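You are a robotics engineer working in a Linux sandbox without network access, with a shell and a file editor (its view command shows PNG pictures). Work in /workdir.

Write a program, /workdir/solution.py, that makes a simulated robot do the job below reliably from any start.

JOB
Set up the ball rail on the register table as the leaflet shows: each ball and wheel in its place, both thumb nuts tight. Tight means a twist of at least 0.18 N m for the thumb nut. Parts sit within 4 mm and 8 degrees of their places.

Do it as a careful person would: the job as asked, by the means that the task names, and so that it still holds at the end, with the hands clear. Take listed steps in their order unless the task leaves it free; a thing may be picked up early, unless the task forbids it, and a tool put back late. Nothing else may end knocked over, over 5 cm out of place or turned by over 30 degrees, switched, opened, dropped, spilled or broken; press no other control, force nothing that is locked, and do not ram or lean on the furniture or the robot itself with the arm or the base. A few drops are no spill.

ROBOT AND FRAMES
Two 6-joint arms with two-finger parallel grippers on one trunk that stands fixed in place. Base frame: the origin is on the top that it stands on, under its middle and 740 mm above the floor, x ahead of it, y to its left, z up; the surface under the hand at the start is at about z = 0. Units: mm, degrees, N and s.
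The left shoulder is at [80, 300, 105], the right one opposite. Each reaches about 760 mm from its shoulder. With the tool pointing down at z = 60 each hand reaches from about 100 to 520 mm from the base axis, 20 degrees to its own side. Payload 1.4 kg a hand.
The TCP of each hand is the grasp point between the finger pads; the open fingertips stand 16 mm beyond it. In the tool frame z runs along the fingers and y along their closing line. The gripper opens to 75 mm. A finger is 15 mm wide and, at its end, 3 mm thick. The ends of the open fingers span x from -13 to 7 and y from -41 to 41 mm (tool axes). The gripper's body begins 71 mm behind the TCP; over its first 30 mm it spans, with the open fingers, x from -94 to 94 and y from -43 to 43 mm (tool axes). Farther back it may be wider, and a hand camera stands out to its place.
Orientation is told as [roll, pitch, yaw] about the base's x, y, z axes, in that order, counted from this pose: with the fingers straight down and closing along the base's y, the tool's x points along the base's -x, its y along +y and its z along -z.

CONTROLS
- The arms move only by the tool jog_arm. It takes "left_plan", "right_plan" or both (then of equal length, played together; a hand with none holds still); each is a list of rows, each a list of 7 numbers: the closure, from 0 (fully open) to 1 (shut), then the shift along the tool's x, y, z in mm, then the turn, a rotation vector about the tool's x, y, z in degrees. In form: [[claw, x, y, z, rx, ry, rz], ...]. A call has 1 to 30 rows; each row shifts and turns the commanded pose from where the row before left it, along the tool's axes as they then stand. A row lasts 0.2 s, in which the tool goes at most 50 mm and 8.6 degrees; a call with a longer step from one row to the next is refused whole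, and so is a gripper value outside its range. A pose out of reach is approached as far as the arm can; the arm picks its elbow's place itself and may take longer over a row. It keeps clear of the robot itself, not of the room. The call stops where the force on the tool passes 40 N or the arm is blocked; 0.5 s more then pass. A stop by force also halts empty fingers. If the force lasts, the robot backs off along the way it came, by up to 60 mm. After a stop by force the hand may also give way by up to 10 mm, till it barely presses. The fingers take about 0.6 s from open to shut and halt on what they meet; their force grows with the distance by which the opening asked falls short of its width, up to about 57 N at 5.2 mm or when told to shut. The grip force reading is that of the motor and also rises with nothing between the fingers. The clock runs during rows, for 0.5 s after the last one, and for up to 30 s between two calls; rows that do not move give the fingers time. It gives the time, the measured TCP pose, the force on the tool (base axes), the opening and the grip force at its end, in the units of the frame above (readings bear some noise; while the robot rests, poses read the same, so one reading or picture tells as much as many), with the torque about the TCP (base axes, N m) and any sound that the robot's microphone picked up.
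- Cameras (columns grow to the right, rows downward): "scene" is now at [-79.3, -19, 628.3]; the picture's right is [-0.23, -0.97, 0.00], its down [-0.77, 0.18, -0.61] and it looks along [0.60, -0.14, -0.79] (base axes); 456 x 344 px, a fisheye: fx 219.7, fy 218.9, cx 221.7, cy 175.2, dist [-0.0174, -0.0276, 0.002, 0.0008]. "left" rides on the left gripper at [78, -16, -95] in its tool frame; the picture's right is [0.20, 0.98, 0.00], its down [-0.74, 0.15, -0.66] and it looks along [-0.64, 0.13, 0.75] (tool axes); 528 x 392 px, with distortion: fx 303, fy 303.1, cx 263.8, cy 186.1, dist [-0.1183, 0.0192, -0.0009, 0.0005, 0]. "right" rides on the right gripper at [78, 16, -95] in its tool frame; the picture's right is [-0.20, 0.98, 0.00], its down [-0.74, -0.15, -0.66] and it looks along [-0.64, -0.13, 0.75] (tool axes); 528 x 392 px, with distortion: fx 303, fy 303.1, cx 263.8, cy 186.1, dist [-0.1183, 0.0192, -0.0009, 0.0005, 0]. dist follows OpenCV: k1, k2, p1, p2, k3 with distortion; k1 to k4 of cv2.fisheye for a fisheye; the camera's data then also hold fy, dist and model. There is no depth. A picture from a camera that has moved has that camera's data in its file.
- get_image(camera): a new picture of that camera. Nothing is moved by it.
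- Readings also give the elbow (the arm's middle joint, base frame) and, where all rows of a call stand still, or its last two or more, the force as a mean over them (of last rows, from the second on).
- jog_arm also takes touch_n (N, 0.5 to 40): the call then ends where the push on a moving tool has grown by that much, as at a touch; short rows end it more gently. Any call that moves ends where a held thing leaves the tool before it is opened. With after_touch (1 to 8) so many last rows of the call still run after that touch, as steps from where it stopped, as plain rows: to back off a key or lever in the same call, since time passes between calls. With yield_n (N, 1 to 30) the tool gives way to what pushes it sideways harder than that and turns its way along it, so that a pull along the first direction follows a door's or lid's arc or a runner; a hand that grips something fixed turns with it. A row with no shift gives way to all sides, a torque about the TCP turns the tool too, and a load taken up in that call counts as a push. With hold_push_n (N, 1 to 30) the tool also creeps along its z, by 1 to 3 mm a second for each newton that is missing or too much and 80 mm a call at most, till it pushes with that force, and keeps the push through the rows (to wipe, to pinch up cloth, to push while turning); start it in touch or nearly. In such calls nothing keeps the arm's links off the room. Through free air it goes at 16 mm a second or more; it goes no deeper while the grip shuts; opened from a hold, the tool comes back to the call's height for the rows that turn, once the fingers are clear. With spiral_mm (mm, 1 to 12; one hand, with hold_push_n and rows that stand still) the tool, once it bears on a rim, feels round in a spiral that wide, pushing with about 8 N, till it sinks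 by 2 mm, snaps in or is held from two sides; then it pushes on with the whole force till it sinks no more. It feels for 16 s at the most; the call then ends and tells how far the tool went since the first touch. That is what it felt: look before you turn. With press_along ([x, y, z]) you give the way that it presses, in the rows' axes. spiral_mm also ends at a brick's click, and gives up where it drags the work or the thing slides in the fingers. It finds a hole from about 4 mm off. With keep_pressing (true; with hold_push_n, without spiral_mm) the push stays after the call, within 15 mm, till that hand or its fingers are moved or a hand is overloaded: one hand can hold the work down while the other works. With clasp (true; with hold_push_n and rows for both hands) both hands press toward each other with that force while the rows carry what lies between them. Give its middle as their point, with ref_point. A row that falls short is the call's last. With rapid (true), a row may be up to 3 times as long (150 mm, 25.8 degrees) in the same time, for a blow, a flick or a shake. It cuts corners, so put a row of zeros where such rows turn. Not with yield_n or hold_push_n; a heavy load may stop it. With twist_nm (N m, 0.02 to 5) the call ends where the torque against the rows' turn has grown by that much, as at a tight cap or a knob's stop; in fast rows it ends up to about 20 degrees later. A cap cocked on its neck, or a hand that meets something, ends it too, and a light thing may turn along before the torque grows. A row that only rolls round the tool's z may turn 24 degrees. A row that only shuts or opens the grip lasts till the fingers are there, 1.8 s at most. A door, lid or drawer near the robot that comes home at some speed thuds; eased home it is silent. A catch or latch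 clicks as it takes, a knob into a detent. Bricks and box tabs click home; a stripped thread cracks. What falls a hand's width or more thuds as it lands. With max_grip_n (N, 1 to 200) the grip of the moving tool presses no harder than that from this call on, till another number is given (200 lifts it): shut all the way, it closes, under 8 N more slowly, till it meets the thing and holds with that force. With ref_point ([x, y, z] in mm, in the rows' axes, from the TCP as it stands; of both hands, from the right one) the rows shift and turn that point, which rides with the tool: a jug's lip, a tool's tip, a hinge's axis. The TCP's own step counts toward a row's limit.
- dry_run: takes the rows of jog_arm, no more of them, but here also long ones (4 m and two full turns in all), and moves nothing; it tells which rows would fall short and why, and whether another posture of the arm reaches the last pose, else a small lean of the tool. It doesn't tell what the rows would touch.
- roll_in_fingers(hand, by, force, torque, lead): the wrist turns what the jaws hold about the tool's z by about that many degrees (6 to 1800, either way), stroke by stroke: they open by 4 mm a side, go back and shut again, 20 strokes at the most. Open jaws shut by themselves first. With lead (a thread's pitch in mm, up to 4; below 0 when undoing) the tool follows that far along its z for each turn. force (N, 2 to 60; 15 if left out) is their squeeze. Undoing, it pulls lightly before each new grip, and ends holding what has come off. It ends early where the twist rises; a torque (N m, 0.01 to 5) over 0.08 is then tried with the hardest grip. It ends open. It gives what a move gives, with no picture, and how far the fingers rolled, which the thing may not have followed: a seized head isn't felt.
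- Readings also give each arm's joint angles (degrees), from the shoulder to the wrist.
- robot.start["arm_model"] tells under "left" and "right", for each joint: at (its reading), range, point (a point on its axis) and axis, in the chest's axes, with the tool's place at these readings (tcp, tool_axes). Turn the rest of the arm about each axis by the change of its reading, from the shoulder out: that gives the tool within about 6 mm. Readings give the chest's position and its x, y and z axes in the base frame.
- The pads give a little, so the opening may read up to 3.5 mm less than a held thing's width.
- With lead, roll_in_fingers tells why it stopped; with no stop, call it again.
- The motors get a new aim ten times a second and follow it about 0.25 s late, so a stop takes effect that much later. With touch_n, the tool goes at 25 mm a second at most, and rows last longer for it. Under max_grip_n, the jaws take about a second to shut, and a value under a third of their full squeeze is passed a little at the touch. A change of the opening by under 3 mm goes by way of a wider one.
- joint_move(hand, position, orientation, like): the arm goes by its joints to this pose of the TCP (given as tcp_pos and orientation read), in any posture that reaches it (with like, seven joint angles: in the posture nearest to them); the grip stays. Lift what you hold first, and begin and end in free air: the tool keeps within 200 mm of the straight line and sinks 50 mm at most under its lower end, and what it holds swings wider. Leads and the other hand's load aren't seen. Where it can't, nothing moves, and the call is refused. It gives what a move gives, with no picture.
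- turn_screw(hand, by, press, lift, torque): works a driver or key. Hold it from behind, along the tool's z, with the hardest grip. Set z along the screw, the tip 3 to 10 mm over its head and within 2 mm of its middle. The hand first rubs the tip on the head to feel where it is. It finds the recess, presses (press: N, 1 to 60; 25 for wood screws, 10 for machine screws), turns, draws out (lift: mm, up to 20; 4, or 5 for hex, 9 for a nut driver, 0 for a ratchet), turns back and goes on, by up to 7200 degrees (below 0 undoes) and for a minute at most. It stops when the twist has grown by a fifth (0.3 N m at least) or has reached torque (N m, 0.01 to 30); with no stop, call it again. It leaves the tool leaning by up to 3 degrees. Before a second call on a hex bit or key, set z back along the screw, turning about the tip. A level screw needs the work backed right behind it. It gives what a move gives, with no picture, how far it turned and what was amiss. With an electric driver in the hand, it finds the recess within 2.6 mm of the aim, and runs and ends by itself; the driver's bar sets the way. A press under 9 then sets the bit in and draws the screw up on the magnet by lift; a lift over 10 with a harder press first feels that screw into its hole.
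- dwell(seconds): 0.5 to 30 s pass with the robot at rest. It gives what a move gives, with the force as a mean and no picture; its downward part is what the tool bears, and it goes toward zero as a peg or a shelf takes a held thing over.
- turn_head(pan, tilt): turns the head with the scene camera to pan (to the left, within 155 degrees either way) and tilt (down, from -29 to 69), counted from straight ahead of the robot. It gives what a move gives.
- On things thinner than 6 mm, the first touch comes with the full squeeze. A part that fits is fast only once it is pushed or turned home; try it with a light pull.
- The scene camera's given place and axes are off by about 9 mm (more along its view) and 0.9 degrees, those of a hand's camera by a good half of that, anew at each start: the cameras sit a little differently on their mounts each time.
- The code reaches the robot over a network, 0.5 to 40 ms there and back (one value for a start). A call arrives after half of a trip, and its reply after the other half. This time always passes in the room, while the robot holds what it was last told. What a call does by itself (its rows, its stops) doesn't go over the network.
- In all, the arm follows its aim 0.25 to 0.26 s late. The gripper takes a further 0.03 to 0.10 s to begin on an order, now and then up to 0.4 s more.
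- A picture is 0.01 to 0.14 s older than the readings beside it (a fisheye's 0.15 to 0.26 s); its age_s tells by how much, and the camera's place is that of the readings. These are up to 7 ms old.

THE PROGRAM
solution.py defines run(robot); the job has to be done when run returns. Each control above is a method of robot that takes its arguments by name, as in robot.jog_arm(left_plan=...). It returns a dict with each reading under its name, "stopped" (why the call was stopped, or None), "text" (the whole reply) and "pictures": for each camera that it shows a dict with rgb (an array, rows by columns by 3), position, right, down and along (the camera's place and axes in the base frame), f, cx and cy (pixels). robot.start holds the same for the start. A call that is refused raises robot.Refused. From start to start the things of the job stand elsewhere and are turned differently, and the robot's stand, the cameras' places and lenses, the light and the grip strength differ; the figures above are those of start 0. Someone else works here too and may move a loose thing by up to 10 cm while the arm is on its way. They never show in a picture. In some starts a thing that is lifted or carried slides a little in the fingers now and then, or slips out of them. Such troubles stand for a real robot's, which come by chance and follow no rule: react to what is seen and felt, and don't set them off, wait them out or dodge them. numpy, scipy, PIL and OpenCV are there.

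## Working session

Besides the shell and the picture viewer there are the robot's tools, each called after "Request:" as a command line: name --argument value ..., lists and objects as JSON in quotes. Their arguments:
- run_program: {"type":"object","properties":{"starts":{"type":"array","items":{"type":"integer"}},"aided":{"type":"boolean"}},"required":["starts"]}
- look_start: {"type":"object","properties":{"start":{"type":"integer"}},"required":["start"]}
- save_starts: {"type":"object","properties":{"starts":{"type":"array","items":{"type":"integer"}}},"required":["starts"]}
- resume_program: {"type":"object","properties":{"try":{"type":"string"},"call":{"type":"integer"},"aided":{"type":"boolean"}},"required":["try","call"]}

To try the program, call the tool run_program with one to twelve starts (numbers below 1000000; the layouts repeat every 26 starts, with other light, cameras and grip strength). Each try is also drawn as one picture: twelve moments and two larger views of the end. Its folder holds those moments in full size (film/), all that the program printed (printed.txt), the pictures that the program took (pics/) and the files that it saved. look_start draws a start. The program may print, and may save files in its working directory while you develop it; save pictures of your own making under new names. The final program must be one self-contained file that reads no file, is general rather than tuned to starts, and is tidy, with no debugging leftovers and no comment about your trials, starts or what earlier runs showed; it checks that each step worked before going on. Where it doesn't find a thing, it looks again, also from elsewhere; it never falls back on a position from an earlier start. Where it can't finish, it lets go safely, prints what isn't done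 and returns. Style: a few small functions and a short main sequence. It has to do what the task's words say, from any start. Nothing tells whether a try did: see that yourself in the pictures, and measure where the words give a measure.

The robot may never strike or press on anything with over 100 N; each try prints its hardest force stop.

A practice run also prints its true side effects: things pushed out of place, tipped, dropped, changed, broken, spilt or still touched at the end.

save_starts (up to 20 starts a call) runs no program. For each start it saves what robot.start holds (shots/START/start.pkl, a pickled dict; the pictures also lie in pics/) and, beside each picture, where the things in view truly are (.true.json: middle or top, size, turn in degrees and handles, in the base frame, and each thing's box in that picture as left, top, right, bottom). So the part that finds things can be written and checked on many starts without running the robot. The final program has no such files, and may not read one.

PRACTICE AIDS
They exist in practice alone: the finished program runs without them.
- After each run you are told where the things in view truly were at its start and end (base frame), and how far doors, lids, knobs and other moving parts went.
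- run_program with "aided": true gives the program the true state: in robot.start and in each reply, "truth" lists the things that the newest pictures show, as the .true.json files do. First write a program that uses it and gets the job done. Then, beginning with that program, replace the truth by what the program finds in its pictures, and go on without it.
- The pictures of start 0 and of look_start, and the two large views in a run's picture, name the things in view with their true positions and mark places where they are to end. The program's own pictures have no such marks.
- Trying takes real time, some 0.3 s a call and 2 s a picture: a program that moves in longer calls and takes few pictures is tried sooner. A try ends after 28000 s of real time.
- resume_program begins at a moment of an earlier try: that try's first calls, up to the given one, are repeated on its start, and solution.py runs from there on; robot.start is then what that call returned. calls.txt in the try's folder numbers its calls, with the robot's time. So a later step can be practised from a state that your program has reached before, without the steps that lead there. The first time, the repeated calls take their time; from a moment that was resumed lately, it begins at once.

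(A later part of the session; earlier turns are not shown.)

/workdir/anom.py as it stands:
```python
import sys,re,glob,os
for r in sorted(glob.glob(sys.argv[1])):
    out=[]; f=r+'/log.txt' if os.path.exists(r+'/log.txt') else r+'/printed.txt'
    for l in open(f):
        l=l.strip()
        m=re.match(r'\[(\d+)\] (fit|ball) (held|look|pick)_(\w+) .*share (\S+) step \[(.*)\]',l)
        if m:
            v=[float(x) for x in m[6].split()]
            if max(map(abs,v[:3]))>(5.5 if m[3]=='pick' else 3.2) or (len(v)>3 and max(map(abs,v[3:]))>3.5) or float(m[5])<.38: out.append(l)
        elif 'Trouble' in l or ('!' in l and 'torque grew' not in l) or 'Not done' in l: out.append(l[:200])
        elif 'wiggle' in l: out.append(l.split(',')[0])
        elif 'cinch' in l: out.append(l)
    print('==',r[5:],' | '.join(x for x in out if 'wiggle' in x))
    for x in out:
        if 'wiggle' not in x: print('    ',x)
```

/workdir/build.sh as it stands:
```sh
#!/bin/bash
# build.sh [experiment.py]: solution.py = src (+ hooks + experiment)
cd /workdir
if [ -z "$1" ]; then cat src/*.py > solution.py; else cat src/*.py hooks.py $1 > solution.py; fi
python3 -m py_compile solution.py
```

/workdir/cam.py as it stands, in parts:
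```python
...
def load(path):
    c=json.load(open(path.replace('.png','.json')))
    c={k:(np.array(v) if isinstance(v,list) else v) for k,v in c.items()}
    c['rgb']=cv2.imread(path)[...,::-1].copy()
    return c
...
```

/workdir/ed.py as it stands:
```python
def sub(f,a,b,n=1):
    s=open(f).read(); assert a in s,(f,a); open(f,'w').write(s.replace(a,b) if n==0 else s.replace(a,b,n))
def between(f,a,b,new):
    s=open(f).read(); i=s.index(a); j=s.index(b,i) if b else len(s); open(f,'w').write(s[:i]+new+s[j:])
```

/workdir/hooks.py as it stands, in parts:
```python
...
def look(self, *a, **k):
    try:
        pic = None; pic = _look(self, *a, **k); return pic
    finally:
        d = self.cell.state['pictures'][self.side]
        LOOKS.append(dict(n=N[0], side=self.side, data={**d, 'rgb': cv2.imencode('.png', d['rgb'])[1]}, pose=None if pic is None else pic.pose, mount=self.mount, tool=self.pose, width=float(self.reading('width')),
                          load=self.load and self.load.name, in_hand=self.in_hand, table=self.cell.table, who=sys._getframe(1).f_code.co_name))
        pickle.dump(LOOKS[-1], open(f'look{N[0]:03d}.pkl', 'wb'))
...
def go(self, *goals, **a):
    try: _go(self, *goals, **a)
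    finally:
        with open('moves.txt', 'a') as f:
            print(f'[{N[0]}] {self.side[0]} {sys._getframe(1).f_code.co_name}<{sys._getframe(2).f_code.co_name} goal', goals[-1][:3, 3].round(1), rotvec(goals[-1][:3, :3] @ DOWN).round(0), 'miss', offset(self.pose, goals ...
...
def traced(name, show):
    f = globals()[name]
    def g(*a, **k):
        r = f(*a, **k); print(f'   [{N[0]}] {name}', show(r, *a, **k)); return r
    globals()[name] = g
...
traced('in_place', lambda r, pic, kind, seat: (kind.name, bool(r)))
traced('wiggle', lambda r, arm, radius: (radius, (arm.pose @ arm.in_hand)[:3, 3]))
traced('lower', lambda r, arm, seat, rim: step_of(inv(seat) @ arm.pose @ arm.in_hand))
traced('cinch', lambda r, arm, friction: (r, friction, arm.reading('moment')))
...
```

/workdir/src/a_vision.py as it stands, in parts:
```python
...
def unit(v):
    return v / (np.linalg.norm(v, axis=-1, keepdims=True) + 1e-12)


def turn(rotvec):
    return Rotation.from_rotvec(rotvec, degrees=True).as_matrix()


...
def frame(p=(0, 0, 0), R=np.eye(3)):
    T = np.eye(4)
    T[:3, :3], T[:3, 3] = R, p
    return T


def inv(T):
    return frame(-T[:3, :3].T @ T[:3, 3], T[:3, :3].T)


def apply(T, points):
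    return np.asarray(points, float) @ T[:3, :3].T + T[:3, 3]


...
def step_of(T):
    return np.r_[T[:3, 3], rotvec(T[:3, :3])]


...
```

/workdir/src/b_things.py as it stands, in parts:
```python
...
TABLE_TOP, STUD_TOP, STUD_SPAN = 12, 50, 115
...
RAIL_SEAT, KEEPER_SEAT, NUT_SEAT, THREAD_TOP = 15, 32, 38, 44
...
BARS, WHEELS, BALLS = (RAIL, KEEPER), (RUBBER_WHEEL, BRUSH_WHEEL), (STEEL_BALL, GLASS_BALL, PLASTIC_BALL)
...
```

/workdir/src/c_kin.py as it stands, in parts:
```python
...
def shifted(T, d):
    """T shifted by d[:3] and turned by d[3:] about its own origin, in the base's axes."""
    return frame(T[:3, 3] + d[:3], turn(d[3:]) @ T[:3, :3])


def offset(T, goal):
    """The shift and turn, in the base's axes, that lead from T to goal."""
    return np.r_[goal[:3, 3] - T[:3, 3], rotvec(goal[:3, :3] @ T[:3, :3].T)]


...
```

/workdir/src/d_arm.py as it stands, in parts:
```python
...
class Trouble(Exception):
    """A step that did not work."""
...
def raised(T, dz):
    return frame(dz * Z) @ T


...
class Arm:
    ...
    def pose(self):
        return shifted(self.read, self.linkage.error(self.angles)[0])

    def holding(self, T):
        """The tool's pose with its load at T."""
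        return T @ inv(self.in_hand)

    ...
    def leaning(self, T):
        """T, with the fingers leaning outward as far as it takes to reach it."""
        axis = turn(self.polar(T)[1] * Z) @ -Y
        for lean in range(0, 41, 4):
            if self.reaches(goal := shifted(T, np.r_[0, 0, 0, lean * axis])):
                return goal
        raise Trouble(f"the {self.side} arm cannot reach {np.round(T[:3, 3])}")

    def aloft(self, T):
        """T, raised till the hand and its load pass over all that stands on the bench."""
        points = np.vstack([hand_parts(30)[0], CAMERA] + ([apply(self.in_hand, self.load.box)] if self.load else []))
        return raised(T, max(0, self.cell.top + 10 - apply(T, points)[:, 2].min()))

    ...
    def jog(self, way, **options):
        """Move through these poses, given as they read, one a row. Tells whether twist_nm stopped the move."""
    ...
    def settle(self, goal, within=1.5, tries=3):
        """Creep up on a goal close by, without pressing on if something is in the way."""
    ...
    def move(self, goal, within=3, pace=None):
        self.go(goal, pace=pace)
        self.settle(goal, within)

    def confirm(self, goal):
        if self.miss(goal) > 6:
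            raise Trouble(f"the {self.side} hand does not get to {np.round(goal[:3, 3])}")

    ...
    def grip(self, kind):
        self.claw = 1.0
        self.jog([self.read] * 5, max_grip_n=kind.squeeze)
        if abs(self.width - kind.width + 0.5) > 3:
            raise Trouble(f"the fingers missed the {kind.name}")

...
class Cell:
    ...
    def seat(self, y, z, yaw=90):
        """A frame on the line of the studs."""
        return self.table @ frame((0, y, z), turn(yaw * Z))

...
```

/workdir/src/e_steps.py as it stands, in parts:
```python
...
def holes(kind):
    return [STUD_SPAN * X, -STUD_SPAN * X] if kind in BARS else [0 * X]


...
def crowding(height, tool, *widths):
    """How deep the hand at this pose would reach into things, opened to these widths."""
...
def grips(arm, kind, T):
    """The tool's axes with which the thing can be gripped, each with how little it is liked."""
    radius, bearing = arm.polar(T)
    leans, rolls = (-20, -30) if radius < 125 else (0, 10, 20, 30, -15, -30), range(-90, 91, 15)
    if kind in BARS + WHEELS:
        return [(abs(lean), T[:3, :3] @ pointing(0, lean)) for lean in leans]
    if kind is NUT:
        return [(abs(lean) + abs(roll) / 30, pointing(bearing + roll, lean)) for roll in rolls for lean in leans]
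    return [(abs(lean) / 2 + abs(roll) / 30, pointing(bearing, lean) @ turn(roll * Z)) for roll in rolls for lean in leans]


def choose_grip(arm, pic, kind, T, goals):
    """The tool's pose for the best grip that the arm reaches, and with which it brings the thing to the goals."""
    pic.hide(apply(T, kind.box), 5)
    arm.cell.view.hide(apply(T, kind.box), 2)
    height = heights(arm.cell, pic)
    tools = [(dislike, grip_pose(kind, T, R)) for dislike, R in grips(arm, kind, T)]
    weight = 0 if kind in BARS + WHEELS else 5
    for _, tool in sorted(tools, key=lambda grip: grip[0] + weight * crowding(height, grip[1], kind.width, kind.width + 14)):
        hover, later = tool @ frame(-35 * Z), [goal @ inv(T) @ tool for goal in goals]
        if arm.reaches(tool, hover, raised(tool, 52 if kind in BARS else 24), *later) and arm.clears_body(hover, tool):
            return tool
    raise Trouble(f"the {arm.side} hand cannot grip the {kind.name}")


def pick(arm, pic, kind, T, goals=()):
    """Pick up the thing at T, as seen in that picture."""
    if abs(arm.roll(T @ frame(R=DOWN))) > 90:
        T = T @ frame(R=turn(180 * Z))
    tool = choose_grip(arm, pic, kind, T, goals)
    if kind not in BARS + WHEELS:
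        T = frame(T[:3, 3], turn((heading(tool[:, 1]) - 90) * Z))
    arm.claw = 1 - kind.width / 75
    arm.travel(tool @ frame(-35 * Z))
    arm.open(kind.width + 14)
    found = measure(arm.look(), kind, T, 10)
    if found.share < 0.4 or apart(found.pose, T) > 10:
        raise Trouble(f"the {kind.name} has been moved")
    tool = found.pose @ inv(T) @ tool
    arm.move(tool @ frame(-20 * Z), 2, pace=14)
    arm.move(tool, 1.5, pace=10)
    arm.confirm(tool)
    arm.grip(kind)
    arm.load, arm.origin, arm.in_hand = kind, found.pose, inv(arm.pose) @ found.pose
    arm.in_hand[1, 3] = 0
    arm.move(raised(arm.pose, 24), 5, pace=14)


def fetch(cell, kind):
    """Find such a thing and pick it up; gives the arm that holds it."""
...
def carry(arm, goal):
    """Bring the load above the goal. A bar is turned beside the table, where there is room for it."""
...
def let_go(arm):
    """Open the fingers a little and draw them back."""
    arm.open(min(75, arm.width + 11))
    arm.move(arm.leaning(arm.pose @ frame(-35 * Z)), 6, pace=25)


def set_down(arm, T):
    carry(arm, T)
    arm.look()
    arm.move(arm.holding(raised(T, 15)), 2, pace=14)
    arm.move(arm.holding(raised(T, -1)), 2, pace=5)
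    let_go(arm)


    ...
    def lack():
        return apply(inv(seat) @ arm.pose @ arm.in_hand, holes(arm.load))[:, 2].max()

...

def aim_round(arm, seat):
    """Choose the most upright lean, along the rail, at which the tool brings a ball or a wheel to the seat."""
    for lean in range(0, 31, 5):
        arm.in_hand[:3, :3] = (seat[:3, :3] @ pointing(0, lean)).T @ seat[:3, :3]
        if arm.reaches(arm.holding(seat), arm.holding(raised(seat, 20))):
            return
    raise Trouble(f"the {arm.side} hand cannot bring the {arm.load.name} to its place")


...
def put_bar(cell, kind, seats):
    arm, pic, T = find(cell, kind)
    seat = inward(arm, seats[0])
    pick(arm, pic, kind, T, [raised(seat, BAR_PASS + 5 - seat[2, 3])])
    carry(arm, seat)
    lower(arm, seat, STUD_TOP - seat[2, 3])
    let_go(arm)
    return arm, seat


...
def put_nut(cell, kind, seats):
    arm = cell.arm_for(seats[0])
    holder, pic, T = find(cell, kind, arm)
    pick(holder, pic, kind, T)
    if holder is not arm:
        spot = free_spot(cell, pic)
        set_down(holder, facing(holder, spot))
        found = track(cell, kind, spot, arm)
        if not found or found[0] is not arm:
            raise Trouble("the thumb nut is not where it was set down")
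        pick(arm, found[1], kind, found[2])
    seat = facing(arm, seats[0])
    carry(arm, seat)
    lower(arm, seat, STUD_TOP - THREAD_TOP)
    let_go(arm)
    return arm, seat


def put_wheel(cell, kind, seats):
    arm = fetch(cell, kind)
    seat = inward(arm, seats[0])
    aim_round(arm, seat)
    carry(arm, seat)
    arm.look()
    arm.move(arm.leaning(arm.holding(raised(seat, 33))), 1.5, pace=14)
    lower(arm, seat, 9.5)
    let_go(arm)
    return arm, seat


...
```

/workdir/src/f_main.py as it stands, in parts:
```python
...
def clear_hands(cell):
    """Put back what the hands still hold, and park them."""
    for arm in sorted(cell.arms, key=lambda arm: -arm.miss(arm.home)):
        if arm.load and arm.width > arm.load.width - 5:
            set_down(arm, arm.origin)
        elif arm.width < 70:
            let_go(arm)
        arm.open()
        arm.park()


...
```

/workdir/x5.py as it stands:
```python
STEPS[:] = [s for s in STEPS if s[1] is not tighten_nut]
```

```bash
cd /workdir; cat > e1.py <<'E'
from ed import *
f='src/e_steps.py'
sub(f,'''    weight = 0 if kind in BARS + WHEELS else 5
    for _, tool in sorted(tools, key=lambda grip: grip[0] + weight * crowding(height, grip[1], kind.width, kind.width + 14)):''',
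'''    if kind in BARS + WHEELS:
        height[height < 60] = -10
    for _, tool in sorted(tools, key=lambda grip: grip[0] + 5 * crowding(height, grip[1], kind.width, kind.width + 14)):''')
sub(f,'''    arm.in_hand[1, 3] = 0
    arm.move(raised(arm.pose, 24), 5, pace=14)
''','''    arm.in_hand[1, 3] = 0
    if kind in BARS:
        draw_out(arm)
    arm.rise(24)
''')
sub(f,'''def pick(arm, pic''','''def draw_out(arm):
    """Draw a bar whose end lies at the arm's foot away from it, as it cannot be lifted there."""
    x, y, _ = (apply(arm.read @ arm.in_hand, arm.load.box) - arm.linkage.base).T
    if np.any((x < 45) & (abs(y) < 115)):
        way = frame((60 - x.min()) * unit(arm.origin[:3, 0] * arm.origin[0, 0]))
        arm.origin = way @ arm.origin
        arm.go(raised(arm.pose, 7), way @ raised(arm.pose, 7), pace=5)


def pick(arm, pic''')
between(f,'def set_down(','def aim_round(','''def lack(arm, seat):
    """How high the load is above its seat."""
    return apply(inv(seat) @ arm.pose @ arm.in_hand, holes(arm.load))[:, 2].max()


def set_down(arm, T):
    carry(arm, T)
    arm.look()
    arm.move(arm.holding(raised(T, 15)), 2, pace=14)
    if (arm.pose @ arm.in_hand)[2, 3] < T[2, 3] + 21:
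        arm.move(arm.holding(raised(T, -1)), 2, pace=5)
    let_go(arm)


def wiggle(arm):
    """Circle a little and come back to the middle."""
    sizes = np.r_[np.linspace(1, 3, 15), 1.5, 0]
    arm.jog([shifted(arm.read, size * np.array([np.cos(k), np.sin(k), 0, 0, 0, np.sin(0.6 * k) / 3])) for k, size in enumerate(sizes)])


def pass_rim(arm, seat, rim):
    """Lower the load past an edge that it meets rim above its seat; where it catches, try a little to the side."""
    def caught():
        if arm.load in BARS and lack(arm, seat) < rim - 2.5:
            arm.look()
        return lack(arm, seat) > rim - 2.5

    play, k = 2 if arm.load in WHEELS else 1.2, np.arange(40)[:, None]
    shifts = 0.45 * play * np.sqrt(k) * turn(137.5 * k * Z)[:, :, 0]
    while len(shifts):
        over = frame(shifts[0]) @ raised(seat, rim + 4)
        arm.move(arm.holding(over), 2, pace=12)
        arm.look(at_load=arm.load not in WHEELS)
        arm.settle(arm.holding(over), 1.0, 4)
        arm.confirm(arm.holding(over))
        arm.go(arm.holding(raised(over, -min(14, rim + 7))), pace=4)
        landed = offset(seat, arm.pose @ arm.in_hand)[:2]
        if lack(arm, seat) > rim - 2.5:
            wiggle(arm)
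        if not caught():
            return
        shifts = np.array([shift for shift in shifts[1:] if np.linalg.norm(shift[:2] - landed) > play])
        arm.go(raised(arm.pose, 12), pace=6)
    raise Trouble(f"the {arm.load.name} does not go into its place")


def lower(arm, seat, *rims):
    """Lower the load into its seat and let go of it."""
    for rim in rims:
        pass_rim(arm, seat, rim)
    for _ in range(2):
        arm.go(raised(arm.pose, -lack(arm, seat) - 2), pace=5)
        if lack(arm, seat) < 4.5:
            return let_go(arm)
    raise Trouble(f"the {arm.load.name} does not go all the way down")


''')
sub(f,'''    lower(arm, seat, STUD_TOP - seat[2, 3])
    let_go(arm)
''','''    lower(arm, seat, STUD_TOP - seat[2, 3])
''')
sub(f,'''    lower(arm, seat, STUD_TOP - THREAD_TOP)
    let_go(arm)
''','''    lower(arm, seat, STUD_TOP - THREAD_TOP)
''')
sub(f,'''    arm.move(arm.leaning(arm.holding(raised(seat, 33))), 1.5, pace=14)
    lower(arm, seat, 9.5)
    let_go(arm)
''','''    lower(arm, seat, 28.5, 9.5)
''')
sub(f,'arm.holding(raised(seat, 20))):\n            return\n','arm.holding(raised(seat, 34 if arm.load in WHEELS else 20))):\n            return\n')
f='src/d_arm.py'
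sub(f,'''    def confirm(self''','''    def rise(self, dz):
        """Go straight up; if the hand has been pressing on something, that takes more than one move."""
        goal = self.leaning(raised(self.pose, dz))
        for _ in range(4):
            if goal[2, 3] - self.pose[2, 3] > 5:
                self.go(goal, pace=16)

    def confirm(self''')
f='src/f_main.py'
sub(f,'''        if arm.load and arm.width > arm.load.width - 5:
''','''        if arm.load and arm.width > arm.load.width - 5:
            arm.rise(np.clip(arm.aloft(arm.pose)[2, 3] - arm.pose[2, 3], 0, 25))
''')
f='hooks.py'
sub(f,"traced('wiggle', lambda r, arm, radius: (radius, (arm.pose @ arm.in_hand)[:3, 3]))","traced('wiggle', lambda r, arm: (arm.load.name, (arm.pose @ arm.in_hand)[:3, 3]))")
sub(f,"traced('lower', lambda r, arm, seat, rim: step_of(inv(seat) @ arm.pose @ arm.in_hand))","traced('lower', lambda r, arm, seat, *rims: '')\ntraced('lack', lambda r, arm, seat: (round(float(r), 1), offset(seat, arm.pose @ arm.in_hand).round(1)))")
E
python3 e1.py; ./build.sh x5.py
```

```text
(no output)
```

```bash
cd /workdir; python3 - <<'E'
from ed import *
sub('src/e_steps.py',"frame((60 - x.min()) * unit(arm.origin[:3, 0] * arm.origin[0, 0]))","frame((60 - x.min()) * X)")
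E
./build.sh x5.py
```

```text
(no output)
```

Request:
run_program --starts '[29,36,26,39,40,41,42,43,44,45]'

```text
start 29: the program ran to its end; ended at 560 s after 455 calls; force stops 0; side effects: none; picture: runs/035_start29/film.png
truly, at the start (base frame, mm): ball rail middle [233.0, -379.0, 13.0], turned 0.0 degrees; keeper bar middle [263.0, 287.0, 3.0], turned 6.0 degrees; rubber wheel middle [353.0, -241.0, 22.0], turned -90.0 degrees; brush wheel middle [353.0, -161.0, 22.0], turned -90.0 degrees; thumb nut middle [351.0, 176.0, 13.0], turned 178.0 degrees; thumb nut middle [358.0, 119.0, 13.0], turned -148.0 degrees; orange ink can middle [595.0, 285.0, 46.0], turned -80.0 degrees; colour strip middle [220.0, 375.0, 14.0], turned 0.0 degrees; post nut middle [345.0, 485.0, 12.0], turned -180.0 degrees; green ink can middle [585.0, 420.0, 46.0], turned -87.0 degrees; colour strip middle [220.0, 450.0, 14.0], turned 0.0 degrees; leaflet middle [520.0, -62.0, 133.0], turned -84.0 degrees; colour strip middle [220.0, 525.0, 14.0], turned 0.0 degrees; front cover middle [220.0, 600.0, 14.0], turned 0.0 degrees
truly, at the end (base frame, mm): ball rail middle [254.0, -40.0, 28.0], turned 90.0 degrees; keeper bar middle [254.0, -41.0, 35.0], turned -90.0 degrees; rubber wheel middle [254.0, 126.0, 34.0], turned -90.0 degrees; brush wheel middle [255.0, -205.0, 34.0], turned -90.0 degrees; thumb nut middle [255.0, 75.0, 57.0], turned -163.0 degrees; thumb nut middle [255.0, -155.0, 57.0], turned 168.0 degrees; colour strip middle [220.0, 375.0, 14.0], turned 0.0 degrees; colour strip middle [220.0, 450.0, 14.0], turned 0.0 degrees; post nut middle [345.0, 485.0, 12.0], turned -180.0 degrees; colour strip middle [220.0, 525.0, 14.0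], turned 0.0 degrees; post nut middle [345.0, 550.0, 12.0], turned -180.0 degrees; front cover middle [220.0, 600.0, 14.0], turned 0.0 degrees; green ink can middle [585.0, 420.0, 46.0], turned -87.0 degrees; orange ink can middle [595.0, 285.0, 46.0], turned -80.0 degrees; leaflet middle [520.0, -62.0, 133.0], turned -84.0 degrees
[455] The ball rail is set up.

start 36: the program ran to its end; ended at 499 s after 406 calls; force stops 0; side effects: none; picture: runs/035_start36/film.png
truly, at the start (base frame, mm): ball rail middle [387.0, -353.0, 13.0], turned 6.0 degrees; keeper bar middle [285.0, 240.0, 15.0], turned 0.0 degrees; steel ball middle [147.0, -186.0, 16.0], turned -90.0 degrees; steel ball middle [147.0, 125.0, 16.0], turned -90.0 degrees; glass ball middle [147.0, 167.0, 16.0], turned -90.0 degrees; plastic ball middle [147.0, -144.0, 16.0], turned -90.0 degrees; plastic ball middle [147.0, 83.0, 16.0], turned -90.0 degrees; rubber wheel middle [353.0, -241.0, 22.0], turned -90.0 degrees; brush wheel middle [353.0, -161.0, 22.0], turned -90.0 degrees; thumb nut middle [373.0, 173.0, 13.0], turned -144.0 degrees; thumb nut middle [353.0, 60.0, 13.0], turned -176.0 degrees; orange ink can middle [595.0, 285.0, 46.0], turned -80.0 degrees; colour strip middle [220.0, 375.0, 14.0], turned 0.0 degrees; post nut middle [345.0, 485.0, 12.0], turned -180.0 degrees; green ink can middle [585.0, 420.0, 46.0], turned -87.0 degrees; leaflet middle [514.0, -87.0, 133.0], turned -88.0 degrees
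truly, at the end (base frame, mm): ball rail middle [255.0, -40.0, 28.0], turned 90.0 degrees; keeper bar middle [255.0, -40.0, 35.0], turned -90.0 degrees; steel ball middle [255.0, 17.0, 23.0], turned -27.0 degrees; steel ball middle [254.0, 44.0, 23.0], turned -113.0 degrees; glass ball middle [255.0, -13.0, 23.0], turned -135.0 degrees; rubber wheel middle [255.0, 124.0, 34.0], turned -90.0 degrees; brush wheel middle [255.0, -206.0, 34.0], turned -90.0 degrees; thumb nut middle [255.0, 75.0, 57.0], turned 143.0 degrees; thumb nut middle [255.0, -155.0, 57.0], turned 155.0 degrees; colour strip middle [220.0, 375.0, 14.0], turned 0.0 degrees; colour strip middle [220.0, 450.0, 14.0], turned 0.0 degrees; post nut middle [345.0, 485.0, 12.0], turned -180.0 degrees; post nut middle [345.0, 550.0, 12.0], turned -180.0 degrees; front cover middle [220.0, 600.0, 14.0], turned 0.0 degrees; green ink can middle [585.0, 420.0, 46.0], turned -87.0 degrees; orange ink can middle [595.0, 285.0, 46.0], turned -80.0 degrees
[406] The ball rail is set up.

start 26: the program ran to its end; ended at 443 s after 357 calls; force stops 0; side effects: none; picture: runs/035_start26/film.png
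truly, at the start (base frame, mm): ball rail middle [288.0, -379.0, 13.0], turned 4.0 degrees; keeper bar middle [285.0, 240.0, 15.0], turned 0.0 degrees; rubber wheel middle [353.0, -241.0, 22.0], turned -90.0 degrees; brush wheel middle [353.0, -161.0, 22.0], turned -90.0 degrees; thumb nut middle [349.0, 155.0, 13.0], turned -157.0 degrees; thumb nut middle [358.0, 62.0, 13.0], turned 164.0 degrees; orange ink can middle [595.0, 285.0, 46.0], turned -80.0 degrees; colour strip middle [220.0, 375.0, 14.0], turned 0.0 degrees; post nut middle [345.0, 485.0, 12.0], turned -180.0 degrees; green ink can middle [585.0, 420.0, 46.0], turned -87.0 degrees; leaflet middle [515.0, -30.0, 133.0], turned -96.0 degrees; colour strip middle [220.0, 525.0, 14.0], turned 0.0 degrees; front cover middle [220.0, 600.0, 14.0], turned 0.0 degrees
truly, at the end (base frame, mm): ball rail middle [254.0, -39.0, 28.0], turned 90.0 degrees; keeper bar middle [254.0, -39.0, 35.0], turned -90.0 degrees; steel ball middle [255.0, 18.0, 23.0], turned -29.0 degrees; steel ball middle [255.0, 45.0, 23.0], turned -122.0 degrees; glass ball middle [255.0, -12.0, 23.0], turned -145.0 degrees; glass ball middle [255.0, -39.0, 23.0], turned -1.0 degrees; plastic ball middle [255.0, -95.0, 23.0], turned -71.0 degrees; plastic ball middle [255.0, -67.0, 23.0], turned -115.0 degrees; rubber wheel middle [255.0, 125.0, 34.0], turned -90.0 degrees; brush wheel middle [254.0, -205.0, 34.0], turned -90.0 degrees; thumb nut middle [255.0, 75.0, 57.0], turned -163.0 degrees; thumb nut middle [255.0, -155.0, 57.0], turned 117.0 degrees; colour strip middle [220.0, 375.0, 14.0], turned 0.0 degrees; colour strip middle [220.0, 450.0, 14.0], turned 0.0 degrees; colour strip middle [220.0, 525.0, 14.0], turned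 0.0 degrees; green ink can middle [585.0, 420.0, 46.0], turned -87.0 degrees
[357] The ball rail is set up.

start 39: the program ran to its end; ended at 464 s after 363 calls; force stops 0; side effects: none; picture: runs/035_start39/film.png
truly, at the start (base frame, mm): ball rail middle [291.0, -372.0, 13.0], turned 2.0 degrees; keeper bar middle [248.0, 288.0, 3.0], turned 1.0 degrees; glass ball middle [147.0, -270.0, 16.0], turned -90.0 degrees; rubber wheel middle [353.0, -241.0, 22.0], turned -90.0 degrees; brush wheel middle [353.0, -161.0, 22.0], turned -90.0 degrees; thumb nut middle [371.0, 151.0, 13.0], turned 173.0 degrees; thumb nut middle [356.0, 86.0, 13.0], turned 172.0 degrees; orange ink can middle [595.0, 285.0, 46.0], turned -80.0 degrees; colour strip middle [220.0, 375.0, 14.0], turned 0.0 degrees; post nut middle [345.0, 485.0, 12.0], turned -180.0 degrees; green ink can middle [585.0, 420.0, 46.0], turned -87.0 degrees; colour strip middle [220.0, 450.0, 14.0], turned 0.0 degrees; leaflet middle [525.0, -77.0, 133.0], turned -93.0 degrees; colour strip middle [220.0, 525.0, 14.0], turned 0.0 degrees; front cover middle [220.0, 600.0, 14.0], turned 0.0 degrees
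truly, at the end (base frame, mm): ball rail middle [255.0, -40.0, 28.0], turned 90.0 degrees; keeper bar middle [254.0, -40.0, 35.0], turned -90.0 degrees; rubber wheel middle [253.0, 126.0, 34.0], turned -90.0 degrees; brush wheel middle [254.0, -205.0, 34.0], turned -90.0 degrees; thumb nut middle [255.0, 75.0, 57.0], turned -166.0 degrees; thumb nut middle [255.0, -155.0, 57.0], turned 117.0 degrees; colour strip middle [220.0, 375.0, 14.0], turned 0.0 degrees; colour strip middle [220.0, 450.0, 14.0], turned 0.0 degrees; post nut middle [345.0, 485.0, 12.0], turned -180.0 degrees; colour strip middle [220.0, 525.0, 14.0], turned 0.0 degrees; post nut middle [345.0, 550.0, 12.0], turned -180.0 degrees; front cover middle [220.0, 600.0, 14.0], turned 0.0 degrees; green ink can middle [585.0, 420.0, 46.0], turned -87.0 degrees; orange ink can middle [595.0, 285.0, 46.0], turned -80.0 degrees; leaflet middle [525.0, -77.0, 133.0], turned -93.0 degrees
[363] The ball rail is set up.

start 40: the program ran to its end; ended at 654 s after 505 calls; force stops 0; side effects: none; picture: runs/035_start40/film.png
truly, at the start (base frame, mm): ball rail middle [364.0, -351.0, 13.0], turned -5.0 degrees; keeper bar middle [376.0, 283.0, 3.0], turned -5.0 degrees; rubber wheel middle [403.0, -241.0, 22.0], turned -90.0 degrees; brush wheel middle [403.0, -161.0, 22.0], turned -90.0 degrees; thumb nut middle [432.0, 198.0, 13.0], turned 169.0 degrees; thumb nut middle [410.0, 3.0, 13.0], turned -177.0 degrees; colour strip middle [270.0, 375.0, 14.0], turned 0.0 degrees; post nut middle [395.0, 485.0, 12.0], turned -180.0 degrees; colour strip middle [270.0, 450.0, 14.0], turned 0.0 degrees; orange ink can middle [645.0, 285.0, 46.0], turned -80.0 degrees; post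 nut middle [395.0, 550.0, 12.0], turned -180.0 degrees; green ink can middle [635.0, 420.0, 46.0], turned -87.0 degrees; colour strip middle [270.0, 525.0, 14.0], turned 0.0 degrees; leaflet middle [570.0, -67.0, 133.0], turned -96.0 degrees; front cover middle [270.0, 600.0, 14.0], turned 0.0 degrees
truly, at the end (base frame, mm): ball rail middle [305.0, -40.0, 28.0], turned 90.0 degrees; keeper bar middle [305.0, -40.0, 35.0], turned -90.0 degrees; steel ball middle [304.0, 17.0, 23.0], turned -148.0 degrees; steel ball middle [305.0, 45.0, 23.0], turned -132.0 degrees; glass ball middle [305.0, -12.0, 23.0], turned -123.0 degrees; glass ball middle [305.0, -40.0, 23.0], turned -74.0 degrees; plastic ball middle [304.0, -96.0, 23.0], turned -81.0 degrees; plastic ball middle [305.0, -68.0, 23.0], turned -125.0 degrees; rubber wheel middle [303.0, 125.0, 34.0], turned -90.0 degrees; brush wheel middle [305.0, -206.0, 34.0], turned -91.0 degrees; thumb nut middle [305.0, 75.0, 57.0], turned -157.0 degrees; thumb nut middle [305.0, -155.0, 57.0], turned 173.0 degrees; colour strip middle [270.0, 375.0, 14.0], turned 0.0 degrees; colour strip middle [270.0, 450.0, 14.0], turned 0.0 degrees; colour strip middle [270.0, 525.0, 14.0], turned 0.0 degrees; post nut middle [395.0, 485.0, 12.0], turned -180.0 degrees
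[265] Trouble: the thumb nut has been moved
[294] Trouble: the right hand does not get to [420.  -0.  28.]
[316] Trouble: the thumb nut has been moved
[421] Trouble: the right hand does not get to [316. 117.  89.]
[505] The ball rail is set up.

start 41: the program ran to its end; ended at 497 s after 379 calls; force stops 0; side effects: none; picture: runs/035_start41/film.png
truly, at the start (base frame, mm): ball rail middle [314.0, -425.0, 13.0], turned 9.0 degrees; keeper bar middle [335.0, 190.0, 15.0], turned 0.0 degrees; steel ball middle [197.0, -236.0, 16.0], turned -90.0 degrees; steel ball middle [197.0, 75.0, 16.0], turned -90.0 degrees; glass ball middle [197.0, 117.0, 16.0], turned -90.0 degrees; glass ball middle [197.0, -320.0, 16.0], turned -90.0 degrees; plastic ball middle [197.0, -194.0, 16.0], turned -90.0 degrees; plastic ball middle [197.0, 33.0, 16.0], turned -90.0 degrees; plastic ball middle [197.0, -278.0, 16.0], turned -90.0 degrees; rubber wheel middle [403.0, -291.0, 22.0], turned -90.0 degrees; brush wheel middle [403.0, -211.0, 22.0], turned -90.0 degrees; thumb nut middle [449.0, 1.0, 13.0], turned 175.0 degrees; thumb nut middle [439.0, 58.0, 13.0], turned 152.0 degrees; colour strip middle [270.0, 325.0, 14.0], turned 0.0 degrees; post nut middle [395.0, 435.0, 12.0], turned -180.0 degrees; colour strip middle [270.0, 400.0, 14.0], turned 0.0 degrees
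truly, at the end (base frame, mm): ball rail middle [304.0, -90.0, 28.0], turned 90.0 degrees; keeper bar middle [305.0, -90.0, 35.0], turned -90.0 degrees; plastic ball middle [304.0, -173.0, 23.0], turned 15.0 degrees; rubber wheel middle [304.0, 75.0, 34.0], turned 90.0 degrees; brush wheel middle [305.0, -255.0, 34.0], turned -90.0 degrees; thumb nut middle [305.0, -205.0, 57.0], turned 111.0 degrees; thumb nut middle [305.0, 25.0, 57.0], turned -164.0 degrees; colour strip middle [270.0, 400.0, 14.0], turned 0.0 degrees; colour strip middle [270.0, 325.0, 14.0], turned 0.0 degrees; colour strip middle [270.0, 475.0, 14.0], turned 0.0 degrees; green ink can middle [635.0, 370.0, 46.0], turned -87.0 degrees; orange ink can middle [645.0, 235.0, 46.0], turned -80.0 degrees; leaflet middle [600.0, -136.0, 133.0], turned -89.0 degrees; leaflet middle [604.0, 700.0, 133.0], turned -90.0 degrees
[379] The ball rail is set up.

start 42: the program ran to its end; ended at 492 s after 394 calls; force stops 0; side effects: none; picture: runs/035_start42/film.png
truly, at the start (base frame, mm): ball rail middle [356.0, -357.0, 13.0], turned 9.0 degrees; keeper bar middle [285.0, 240.0, 15.0], turned 0.0 degrees; rubber wheel middle [353.0, -241.0, 22.0], turned -90.0 degrees; brush wheel middle [353.0, -161.0, 22.0], turned -90.0 degrees; thumb nut middle [384.0, 151.0, 13.0], turned 158.0 degrees; thumb nut middle [341.0, 60.0, 13.0], turned 177.0 degrees; orange ink can middle [595.0, 285.0, 46.0], turned -80.0 degrees; colour strip middle [220.0, 375.0, 14.0], turned 0.0 degrees; post nut middle [345.0, 485.0, 12.0], turned -180.0 degrees; green ink can middle [585.0, 420.0, 46.0], turned -87.0 degrees; leaflet middle [543.0, -44.0, 133.0], turned -90.0 degrees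; colour strip middle [220.0, 525.0, 14.0], turned 0.0 degrees; front cover middle [220.0, 600.0, 14.0], turned 0.0 degrees
truly, at the end (base frame, mm): ball rail middle [254.0, -40.0, 28.0], turned 90.0 degrees; keeper bar middle [254.0, -40.0, 35.0], turned -90.0 degrees; steel ball middle [255.0, 16.0, 23.0], turned -11.0 degrees; steel ball middle [255.0, 43.0, 23.0], turned -111.0 degrees; rubber wheel middle [255.0, 125.0, 34.0], turned -90.0 degrees; brush wheel middle [255.0, -206.0, 34.0], turned -90.0 degrees; thumb nut middle [255.0, 75.0, 57.0], turned 177.0 degrees; thumb nut middle [255.0, -155.0, 57.0], turned 135.0 degrees; colour strip middle [220.0, 375.0, 14.0], turned 0.0 degrees; colour strip middle [220.0, 450.0, 14.0], turned 0.0 degrees; post nut middle [345.0, 485.0, 12.0], turned -180.0 degrees; front cover middle [220.0, 600.0, 14.0], turned 0.0 degrees; green ink can middle [585.0, 420.0, 46.0], turned -87.0 degrees; orange ink can middle [595.0, 285.0, 46.0], turned -80.0 degrees; leaflet middle [543.0, -44.0, 133.0], turned -90.0 degrees
[394] The ball rail is set up.

start 43: the program ran to its end; ended at 444 s after 343 calls; force stops 0; side effects: none; picture: runs/035_start43/film.png
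truly, at the start (base frame, mm): ball rail middle [399.0, -392.0, 13.0], turned 6.0 degrees; keeper bar middle [353.0, 234.0, 3.0], turned -3.0 degrees; glass ball middle [197.0, 117.0, 16.0], turned -90.0 degrees; rubber wheel middle [403.0, -291.0, 22.0], turned -90.0 degrees; brush wheel middle [403.0, -211.0, 22.0], turned -90.0 degrees; thumb nut middle [399.0, 105.0, 13.0], turned -172.0 degrees; thumb nut middle [409.0, -3.0, 13.0], turned 163.0 degrees; colour strip middle [270.0, 325.0, 14.0], turned 0.0 degrees; post nut middle [395.0, 435.0, 12.0], turned -180.0 degrees; colour strip middle [270.0, 400.0, 14.0], turned 0.0 degrees; post nut middle [395.0, 500.0, 12.0], turned -180.0 degrees; colour strip middle [270.0, 475.0, 14.0], turned 0.0 degrees; green ink can middle [635.0, 370.0, 46.0], turned -87.0 degrees; orange ink can middle [645.0, 235.0, 46.0], turned -80.0 degrees; leaflet middle [552.0, -70.0, 133.0], turned -94.0 degrees; front cover middle [270.0, 550.0, 14.0], turned 0.0 degrees
truly, at the end (base frame, mm): ball rail middle [305.0, -89.0, 28.0], turned 90.0 degrees; keeper bar middle [305.0, -89.0, 35.0], turned -90.0 degrees; steel ball middle [304.0, -5.0, 23.0], turned -120.0 degrees; rubber wheel middle [304.0, 75.0, 34.0], turned -90.0 degrees; brush wheel middle [305.0, -255.0, 34.0], turned -90.0 degrees; thumb nut middle [305.0, 25.0, 57.0], turned -146.0 degrees; thumb nut middle [305.0, -205.0, 57.0], turned 69.0 degrees; colour strip middle [270.0, 400.0, 14.0], turned 0.0 degrees; colour strip middle [270.0, 325.0, 14.0], turned 0.0 degrees; colour strip middle [270.0, 475.0, 14.0], turned 0.0 degrees; green ink can middle [635.0, 370.0, 46.0], turned -87.0 degrees; orange ink can middle [645.0, 235.0, 46.0], turned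 -80.0 degrees; leaflet middle [552.0, -70.0, 133.0], turned -94.0 degrees; leaflet middle [604.0, 700.0, 133.0], turned -90.0 degrees
[343] The ball rail is set up.

start 44: the program ran to its end; ended at 459 s after 361 calls; force stops 0; side effects: none; picture: runs/035_start44/film.png
truly, at the start (base frame, mm): ball rail middle [356.0, -324.0, 13.0], turned 1.0 degrees; keeper bar middle [285.0, 240.0, 15.0], turned 0.0 degrees; steel ball middle [147.0, -186.0, 16.0], turned -90.0 degrees; steel ball middle [147.0, 125.0, 16.0], turned -90.0 degrees; glass ball middle [147.0, 167.0, 16.0], turned -90.0 degrees; glass ball middle [147.0, -270.0, 16.0], turned -90.0 degrees; plastic ball middle [147.0, -144.0, 16.0], turned -90.0 degrees; plastic ball middle [147.0, 83.0, 16.0], turned -90.0 degrees; plastic ball middle [147.0, -228.0, 16.0], turned -90.0 degrees; rubber wheel middle [353.0, -241.0, 22.0], turned -90.0 degrees; brush wheel middle [353.0, -161.0, 22.0], turned -90.0 degrees; thumb nut middle [374.0, 158.0, 13.0], turned -158.0 degrees; thumb nut middle [368.0, 95.0, 13.0], turned 143.0 degrees; orange ink can middle [595.0, 285.0, 46.0], turned -80.0 degrees; post nut middle [345.0, 485.0, 12.0], turned -180.0 degrees; colour strip middle [220.0, 375.0, 14.0], turned 0.0 degrees
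truly, at the end (base frame, mm): ball rail middle [255.0, -39.0, 28.0], turned 90.0 degrees; keeper bar middle [255.0, -40.0, 35.0], turned -90.0 degrees; steel ball middle [254.0, 17.0, 23.0], turned -37.0 degrees; steel ball middle [254.0, 45.0, 23.0], turned -113.0 degrees; glass ball middle [254.0, -11.0, 23.0], turned -138.0 degrees; glass ball middle [254.0, -40.0, 23.0], turned 2.0 degrees; plastic ball middle [255.0, -95.0, 23.0], turned -59.0 degrees; plastic ball middle [254.0, -67.0, 23.0], turned -110.0 degrees; rubber wheel middle [255.0, 127.0, 34.0], turned -90.0 degrees; brush wheel middle [256.0, -205.0, 34.0], turned -90.0 degrees; thumb nut middle [255.0, 75.0, 57.0], turned 162.0 degrees; thumb nut middle [255.0, -155.0, 57.0], turned 74.0 degrees; colour strip middle [220.0, 375.0, 14.0], turned 0.0 degrees; colour strip middle [220.0, 450.0, 14.0], turned 0.0 degrees; post nut middle [345.0, 485.0, 12.0], turned -180.0 degrees; green ink can middle [585.0, 420.0, 46.0], turned -87.0 degrees
[361] The ball rail is set up.

start 45: the program ran to its end; ended at 436 s after 355 calls; force stops 0; side effects: none; picture: runs/035_start45/film.png
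truly, at the start (base frame, mm): ball rail middle [355.0, -355.0, 13.0], turned -16.0 degrees; keeper bar middle [292.0, 291.0, 3.0], turned -6.0 degrees; steel ball middle [147.0, 125.0, 16.0], turned -90.0 degrees; glass ball middle [147.0, 167.0, 16.0], turned -90.0 degrees; plastic ball middle [147.0, 83.0, 16.0], turned -90.0 degrees; rubber wheel middle [353.0, -241.0, 22.0], turned -90.0 degrees; brush wheel middle [353.0, -161.0, 22.0], turned -90.0 degrees; thumb nut middle [371.0, 195.0, 13.0], turned -163.0 degrees; thumb nut middle [360.0, 9.0, 13.0], turned -173.0 degrees; orange ink can middle [595.0, 285.0, 46.0], turned -80.0 degrees; colour strip middle [220.0, 375.0, 14.0], turned 0.0 degrees; post nut middle [345.0, 485.0, 12.0], turned -180.0 degrees; green ink can middle [585.0, 420.0, 46.0], turned -87.0 degrees; leaflet middle [530.0, -39.0, 133.0], turned -85.0 degrees; colour strip middle [220.0, 525.0, 14.0], turned 0.0 degrees; front cover middle [220.0, 600.0, 14.0], turned 0.0 degrees
truly, at the end (base frame, mm): ball rail middle [255.0, -39.0, 28.0], turned 90.0 degrees; keeper bar middle [256.0, -39.0, 35.0], turned -90.0 degrees; rubber wheel middle [255.0, 127.0, 34.0], turned -90.0 degrees; brush wheel middle [255.0, -205.0, 34.0], turned -90.0 degrees; thumb nut middle [255.0, 75.0, 57.0], turned 123.0 degrees; thumb nut middle [255.0, -155.0, 57.0], turned 147.0 degrees; colour strip middle [220.0, 375.0, 14.0], turned 0.0 degrees; colour strip middle [220.0, 450.0, 14.0], turned 0.0 degrees; post nut middle [345.0, 485.0, 12.0], turned -180.0 degrees; colour strip middle [220.0, 525.0, 14.0], turned 0.0 degrees; post nut middle [345.0, 550.0, 12.0], turned -180.0 degrees; front cover middle [220.0, 600.0, 14.0], turned 0.0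 degrees; green ink can middle [585.0, 420.0, 46.0], turned -87.0 degrees; orange ink can middle [595.0, 285.0, 46.0], turned -80.0 degrees; leaflet middle [530.0, -39.0, 133.0], turned -85.0 degrees
[355] The ball rail is set up.
```

```bash
cd /workdir; python3 anom.py 'runs/035*' | cut -c1-260; for s in 29 39 40 44 45; do echo $s; grep -B1 "\] lower" runs/035_start$s/log.txt | grep lack | cut -c1-100; done
```

```text
== 035_start26 
     [70] ! left hand out of reach, approached as far as the arm can: row 6 (row 6: the arm would meet the robot's body; short by 4.0 mm and 1.0 degrees)
== 035_start29 
     [35] fit held_blue n=1224 share 0.66 step [-0.91  0.11 -3.33 -0.03 -0.24  0.01]
== 035_start36 [319] wiggle ('thumb nut' | [325] wiggle ('thumb nut' | [359] wiggle ('rubber wheel' | [389] wiggle ('brush wheel'
== 035_start39 [226] wiggle ('keeper bar'
== 035_start40 [372] wiggle ('thumb nut' | [378] wiggle ('thumb nut' | [387] wiggle ('thumb nut'
     [115] ! stopped in row 3 (right hand): the held thing left the tool; the commanded pose is now the measured one
     [176] ! stopped in row 3 (left hand): the held thing left the tool; the commanded pose is now the measured one
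     [265] fit pick_black n=154 share 0.30 step [ 6.13 -0.17  0.11 -0.04  0.01  0.  ]
     Trouble: the thumb nut has been moved
     [266] ! right hand out of reach, approached as far as the arm can: row 1 (row 1: the arm can't take that pose from this posture; short by 0.0 mm and 5.0 degrees)
     [288] fit pick_black n=154 share 0.52 step [ 5.84  0.08  0.51 -0.    0.03 -0.  ]
     [291] ! right hand out of reach, approached as far as the arm can: row 1 (row 1: joint 4 at its end (1 is at the shoulder); short by 3.0 mm and 1.0 degrees)
     Trouble: the right hand does not get to [420.  -0.  28.]
     [315] ! right hand out of reach, approached as far as the arm can: row 1 (row 1: the arm can't take that pose from this posture; short by 0.0 mm and 9.0 degrees)
     [316] fit pick_black n=154 share 0.12 step [ 4.09 -3.7   0.02  0.01  0.01 -0.  ]
     Trouble: the thumb nut has been moved
     [417] ! right hand out of reach, approached as far as the arm can: row 2 (row 2: joint 4 at its end (1 is at the shoulder); short by 6.0 mm and 2.0 degrees)
     [418] ! right hand out of reach, approached as far as the arm can: row 2 (row 2: joint 4 at its end (1 is at the shoulder); short by 8.0 mm and 2.0 degrees)
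     [421] ! right hand out of reach, approached as far as the arm can: row 2 (row 2: joint 4 at its end (1 is at the shoulder); short by 3.0 mm and 1.0 degrees)
     Trouble: the right hand does not get to [316. 117.  89.]
     [463] ! right hand out of reach, approached as far as the arm can: row 2 (row 2: joint 4 at its end (1 is at the shoulder); short by 5.0 mm and 2.0 degrees)
== 035_start41 [257] wiggle ('thumb nut' | [294] wiggle ('thumb nut' | [300] wiggle ('thumb nut' | [305] wiggle ('thumb nut'
== 035_start42 
== 035_start43 
== 035_start44 
== 035_start45 [240] wiggle ('keeper bar'
29
   [45] lack (0.7, array([-0.7,  0.8, -0.3,  0.5,  0.1,  0. ]))
   [321] lack (0.8, array([ 1.1, -1.6, -0.1, -0.5, -0.1,  0.3]))
   [342] lack (0.8, array([-0.5,  0.5,  0.8, -0. ,  0.3, -0. ]))
   [387] lack (-0.2, array([-0.5,  0.2, -0.2,  0.3, -0.3,  0.2]))
   [414] lack (3.0, array([-0.5, -0.2,  3. ,  0.4, -0.1, -0.1]))
   [447] lack (2.6, array([-0. ,  0.2,  2.6, -0. , -0.3,  0. ]))
39
   [48] lack (-0.0, array([ 0.5,  0.4, -0.3,  0.2, -0.1,  0. ]))
   [228] lack (2.5, array([ 0.9, -0.5,  2.4, -0.1, -0. , -0. ]))
   [248] lack (0.8, array([ 0.1,  0.2,  0.8, -0.2, -0.3,  0.1]))
   [291] lack (-0.2, array([-0.5,  0. , -0.2, -0.4,  0.3,  0.1]))
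   [322] lack (1.5, array([-1.1, -0.6,  1.5, -0.2,  0.2,  0. ]))
   [355] lack (1.2, array([-0.3,  0.1,  1.2, -0. , -0.1, -0.1]))
40
   [45] lack (0.8, array([ 0.1,  1.3,  0.4,  0.2, -0.2,  0. ]))
   [226] lack (0.5, array([ 0.7, -0.4,  0.1, -0.2, -0.1, -0. ]))
   [247] lack (0.3, array([-0.7, -0.1,  0.3, -0.2,  0. , -0. ]))
   [392] lack (0.0, array([-1.6, -0.1,  0. ,  0. ,  0.1, -0.1]))
   [472] lack (3.2, array([-1.8, -0.5,  3.2,  0.5, -0. ,  0.1]))
   [497] lack (1.7, array([ 0.8, -1.3,  1.7, -0. , -0.2, -0.3]))
44
   [49] lack (0.6, array([-0.2,  1. ,  0.4, -0.1, -0.1, -0.1]))
   [229] lack (1.1, array([ 0.8, -0.5,  0.6, -0.2,  0.1, -0.1]))
   [252] lack (0.5, array([ 0.2,  0.1,  0.5, -0.1, -0.2,  0. ]))
   [297] lack (0.2, array([ 0.5, -0.3,  0.2,  0.1,  0.1,  0.1]))
   [325] lack (1.3, array([ 1.2, -0.5,  1.3,  0. ,  0.2, -0.1]))
   [350] lack (0.2, array([ 0.5,  0.1,  0.2,  0.1, -0.3, -0. ]))
45
   [50] lack (0.1, array([ 1.7,  0.2, -1.1,  0.6,  0.1, -0. ]))
   [242] lack (1.2, array([ 0.8, -0.8,  0.7,  0.3, -0.4,  0. ]))
   [264] lack (0.9, array([-0.4, -0. ,  0.9, -0.3, -0.1, -0. ]))
   [287] lack (-0.8, array([-0.2, -0.6, -0.8, -0. , -0.2, -0. ]))
   [315] lack (2.0, array([ 0.5,  0.1,  2. ,  0.3, -0.3, -0.1]))
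   [348] lack (0.5, array([-0.7,  0.7,  0.5,  0.2, -0. ,  0.2]))
```

```bash
cd /workdir; awk -F'[][]' '$2>=258 && $2<=345' runs/035_start40/log.txt | grep -v -E "fit sight|lack" | cut -c1-170; awk -F'[][]' '($2>=286 && $2<=298) || ($2>=410 && $2<=424)' runs/035_start40/moves.txt | cut -c1-170
```

```text
   [262] choose_grip ('right', 'thumb nut', array([416.94,  -7.17,   0.02]), 'lean 0 roll 30')
   [266] ! right hand out of reach, approached as far as the arm can: row 1 (row 1: the arm can't take that pose from this posture; short by 0.0 mm and 5.0 degrees)
   [274] in_place ('thumb nut', False)
   [285] choose_grip ('right', 'thumb nut', array([418.37,  -5.83,   0.04]), 'lean 0 roll 30')
   [291] ! right hand out of reach, approached as far as the arm can: row 1 (row 1: joint 4 at its end (1 is at the shoulder); short by 3.0 mm and 1.0 degrees)
   [302] in_place ('thumb nut', False)
   [313] choose_grip ('right', 'thumb nut', array([414.34,  -5.13,   0.04]), 'lean 0 roll 15')
   [315] ! right hand out of reach, approached as far as the arm can: row 1 (row 1: the arm can't take that pose from this posture; short by 0.0 mm and 9.0 degrees)
   [325] in_place ('thumb nut', False)
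   [335] choose_grip ('left', 'thumb nut', array([429.71,   3.5 ,   0.01]), 'lean 0 roll -60')
Trouble: the right hand does not get to [316. 117.  89.]
[286] r travel<pick goal [418.4  -5.8  62. ] [ 0.  0. 69.] miss [-11.6  -8.4   5.8  -2.4   2.8   0.1] F [ 2.6  2.6 -1.1] w 27.3
[289] r move<pick goal [420.3  -0.3  47.6] [-0.  0. 69.] miss [ -9.9 -10.   -0.3  -2.7   2.5  -0.1] F [-8.5 -9.4 -4.7] w 41.3
[290] r settle<move goal [420.3  -0.3  47.6] [-0.  0. 69.] miss [-5.  -5.7  4.2 -1.5  1.3 -0.1] F [ 5.3  4.7 -1.2] w 41.3
[291] r settle<move goal [420.3  -0.3  47.6] [-0.  0. 69.] miss [-2.6 -3.   6.  -0.8  0.8 -0.1] F [ 1.7  1.6 -2.1] w 41.3
[292] r move<pick goal [420.3  -0.3  27.6] [-0.  0. 69.] miss [17.7 15.9 -4.8  3.4 -3.6 -0.1] F [2.2 2.6 0. ] w 41.3
[293] r settle<move goal [420.3  -0.3  27.6] [-0.  0. 69.] miss [ 5.3  5.3 -5.9  1.3 -1.1  0.1] F [-4.7 -3.9 -1.8] w 41.3
[294] r settle<move goal [420.3  -0.3  27.6] [-0.  0. 69.] miss [ 5.2  5.3  1.5  1.2 -1.2  0.1] F [6.6 6.6 0.6] w 41.3
[296] r move<let_go goal [415.6  -4.1  63.1] [-0. -2. 69.] miss [-0.7  0.4  3.3  0.1 -0.2  0.1] F [-0.2  0.   0.5] w 52.1
[298] r travel<park goal [ 290. -370.  115.] [0. 0. 0.] miss [-0.1  0.9  1.4  0.1  0.  -0.4] F [-2.7  1.3 -1.7] w 75.1
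[410] r move<pick goal [ 402.  -249.5   46.1] [ 1.  1. 90.] miss [-0.9 -0.2 -2.3  0.   0.1 -0.2] F [-0.9 -0.8 -0.4] w 26.5
[411] r settle<move goal [ 402.  -249.5   46.1] [ 1.  1. 90.] miss [-0.3  0.6  0.1  0.   0.2 -0.1] F [2.3 1.  1.2] w 26.5
[413] r rise<pick goal [ 401.4 -248.6   69.4] [ 2.  1. 90.] miss [ 0.9 -0.2  4.7  0.2 -0.6  0. ] F [-1.  -0.4 -1.5] w 13.2
[414] r travel<carry goal [316.7 115.7 125. ] [ 10. -17.  88.] miss [-2.1  0.4 -0.4  0.   0.3 -0.3] F [-4.4 -8.1 -3.5] w 13.2
[416] r move<pass_rim goal [316.3 117.2  88.6] [ 8. -8. 88.] miss [ -8.8 -26.1  -2.6  -6.6   2.4   0.2] F [-3.6 -4.9 -3.7] w 13.2
[417] r settle<move goal [316.3 117.2  88.6] [ 8. -8. 88.] miss [ -3.2 -14.4   6.   -3.    1.4  -0.2] F [ 2.1  5.6 -2.6] w 13.2
[418] r settle<move goal [316.3 117.2  88.6] [ 8. -8. 88.] miss [-1.4  2.4  3.  -0.2  0.8 -0.2] F [ 0.5  3.1 -1.2] w 13.2
[419] r settle<move goal [316.3 117.2  88.6] [ 8. -8. 88.] miss [-1.1  2.4  3.1 -0.2  0.8 -0.1] F [-0.3  1.9 -2.5] w 13.2
[421] r settle<pass_rim goal [316.3 117.2  88.6] [ 8. -8. 88.] miss [0.9 8.2 3.6 0.7 0.3 0.1] F [3.4 8.  0.3] w 13.2
[422] r rise<clear_hands goal [315.4 109.1 110. ] [  8. -12.  88.] miss [-1.8 -6.  -3.7 -0.6  0.4  0. ] F [-1.  -3.5 -3.7] w 13.2
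[423] r travel<carry goal [ 401.5 -251.   124.4] [ 9. -7. 89.] miss [ 13.7  23.6 -32.9   5.6  -2.9  -0.4] F [-4.4 -0.8 -3.7] w 13.2
```

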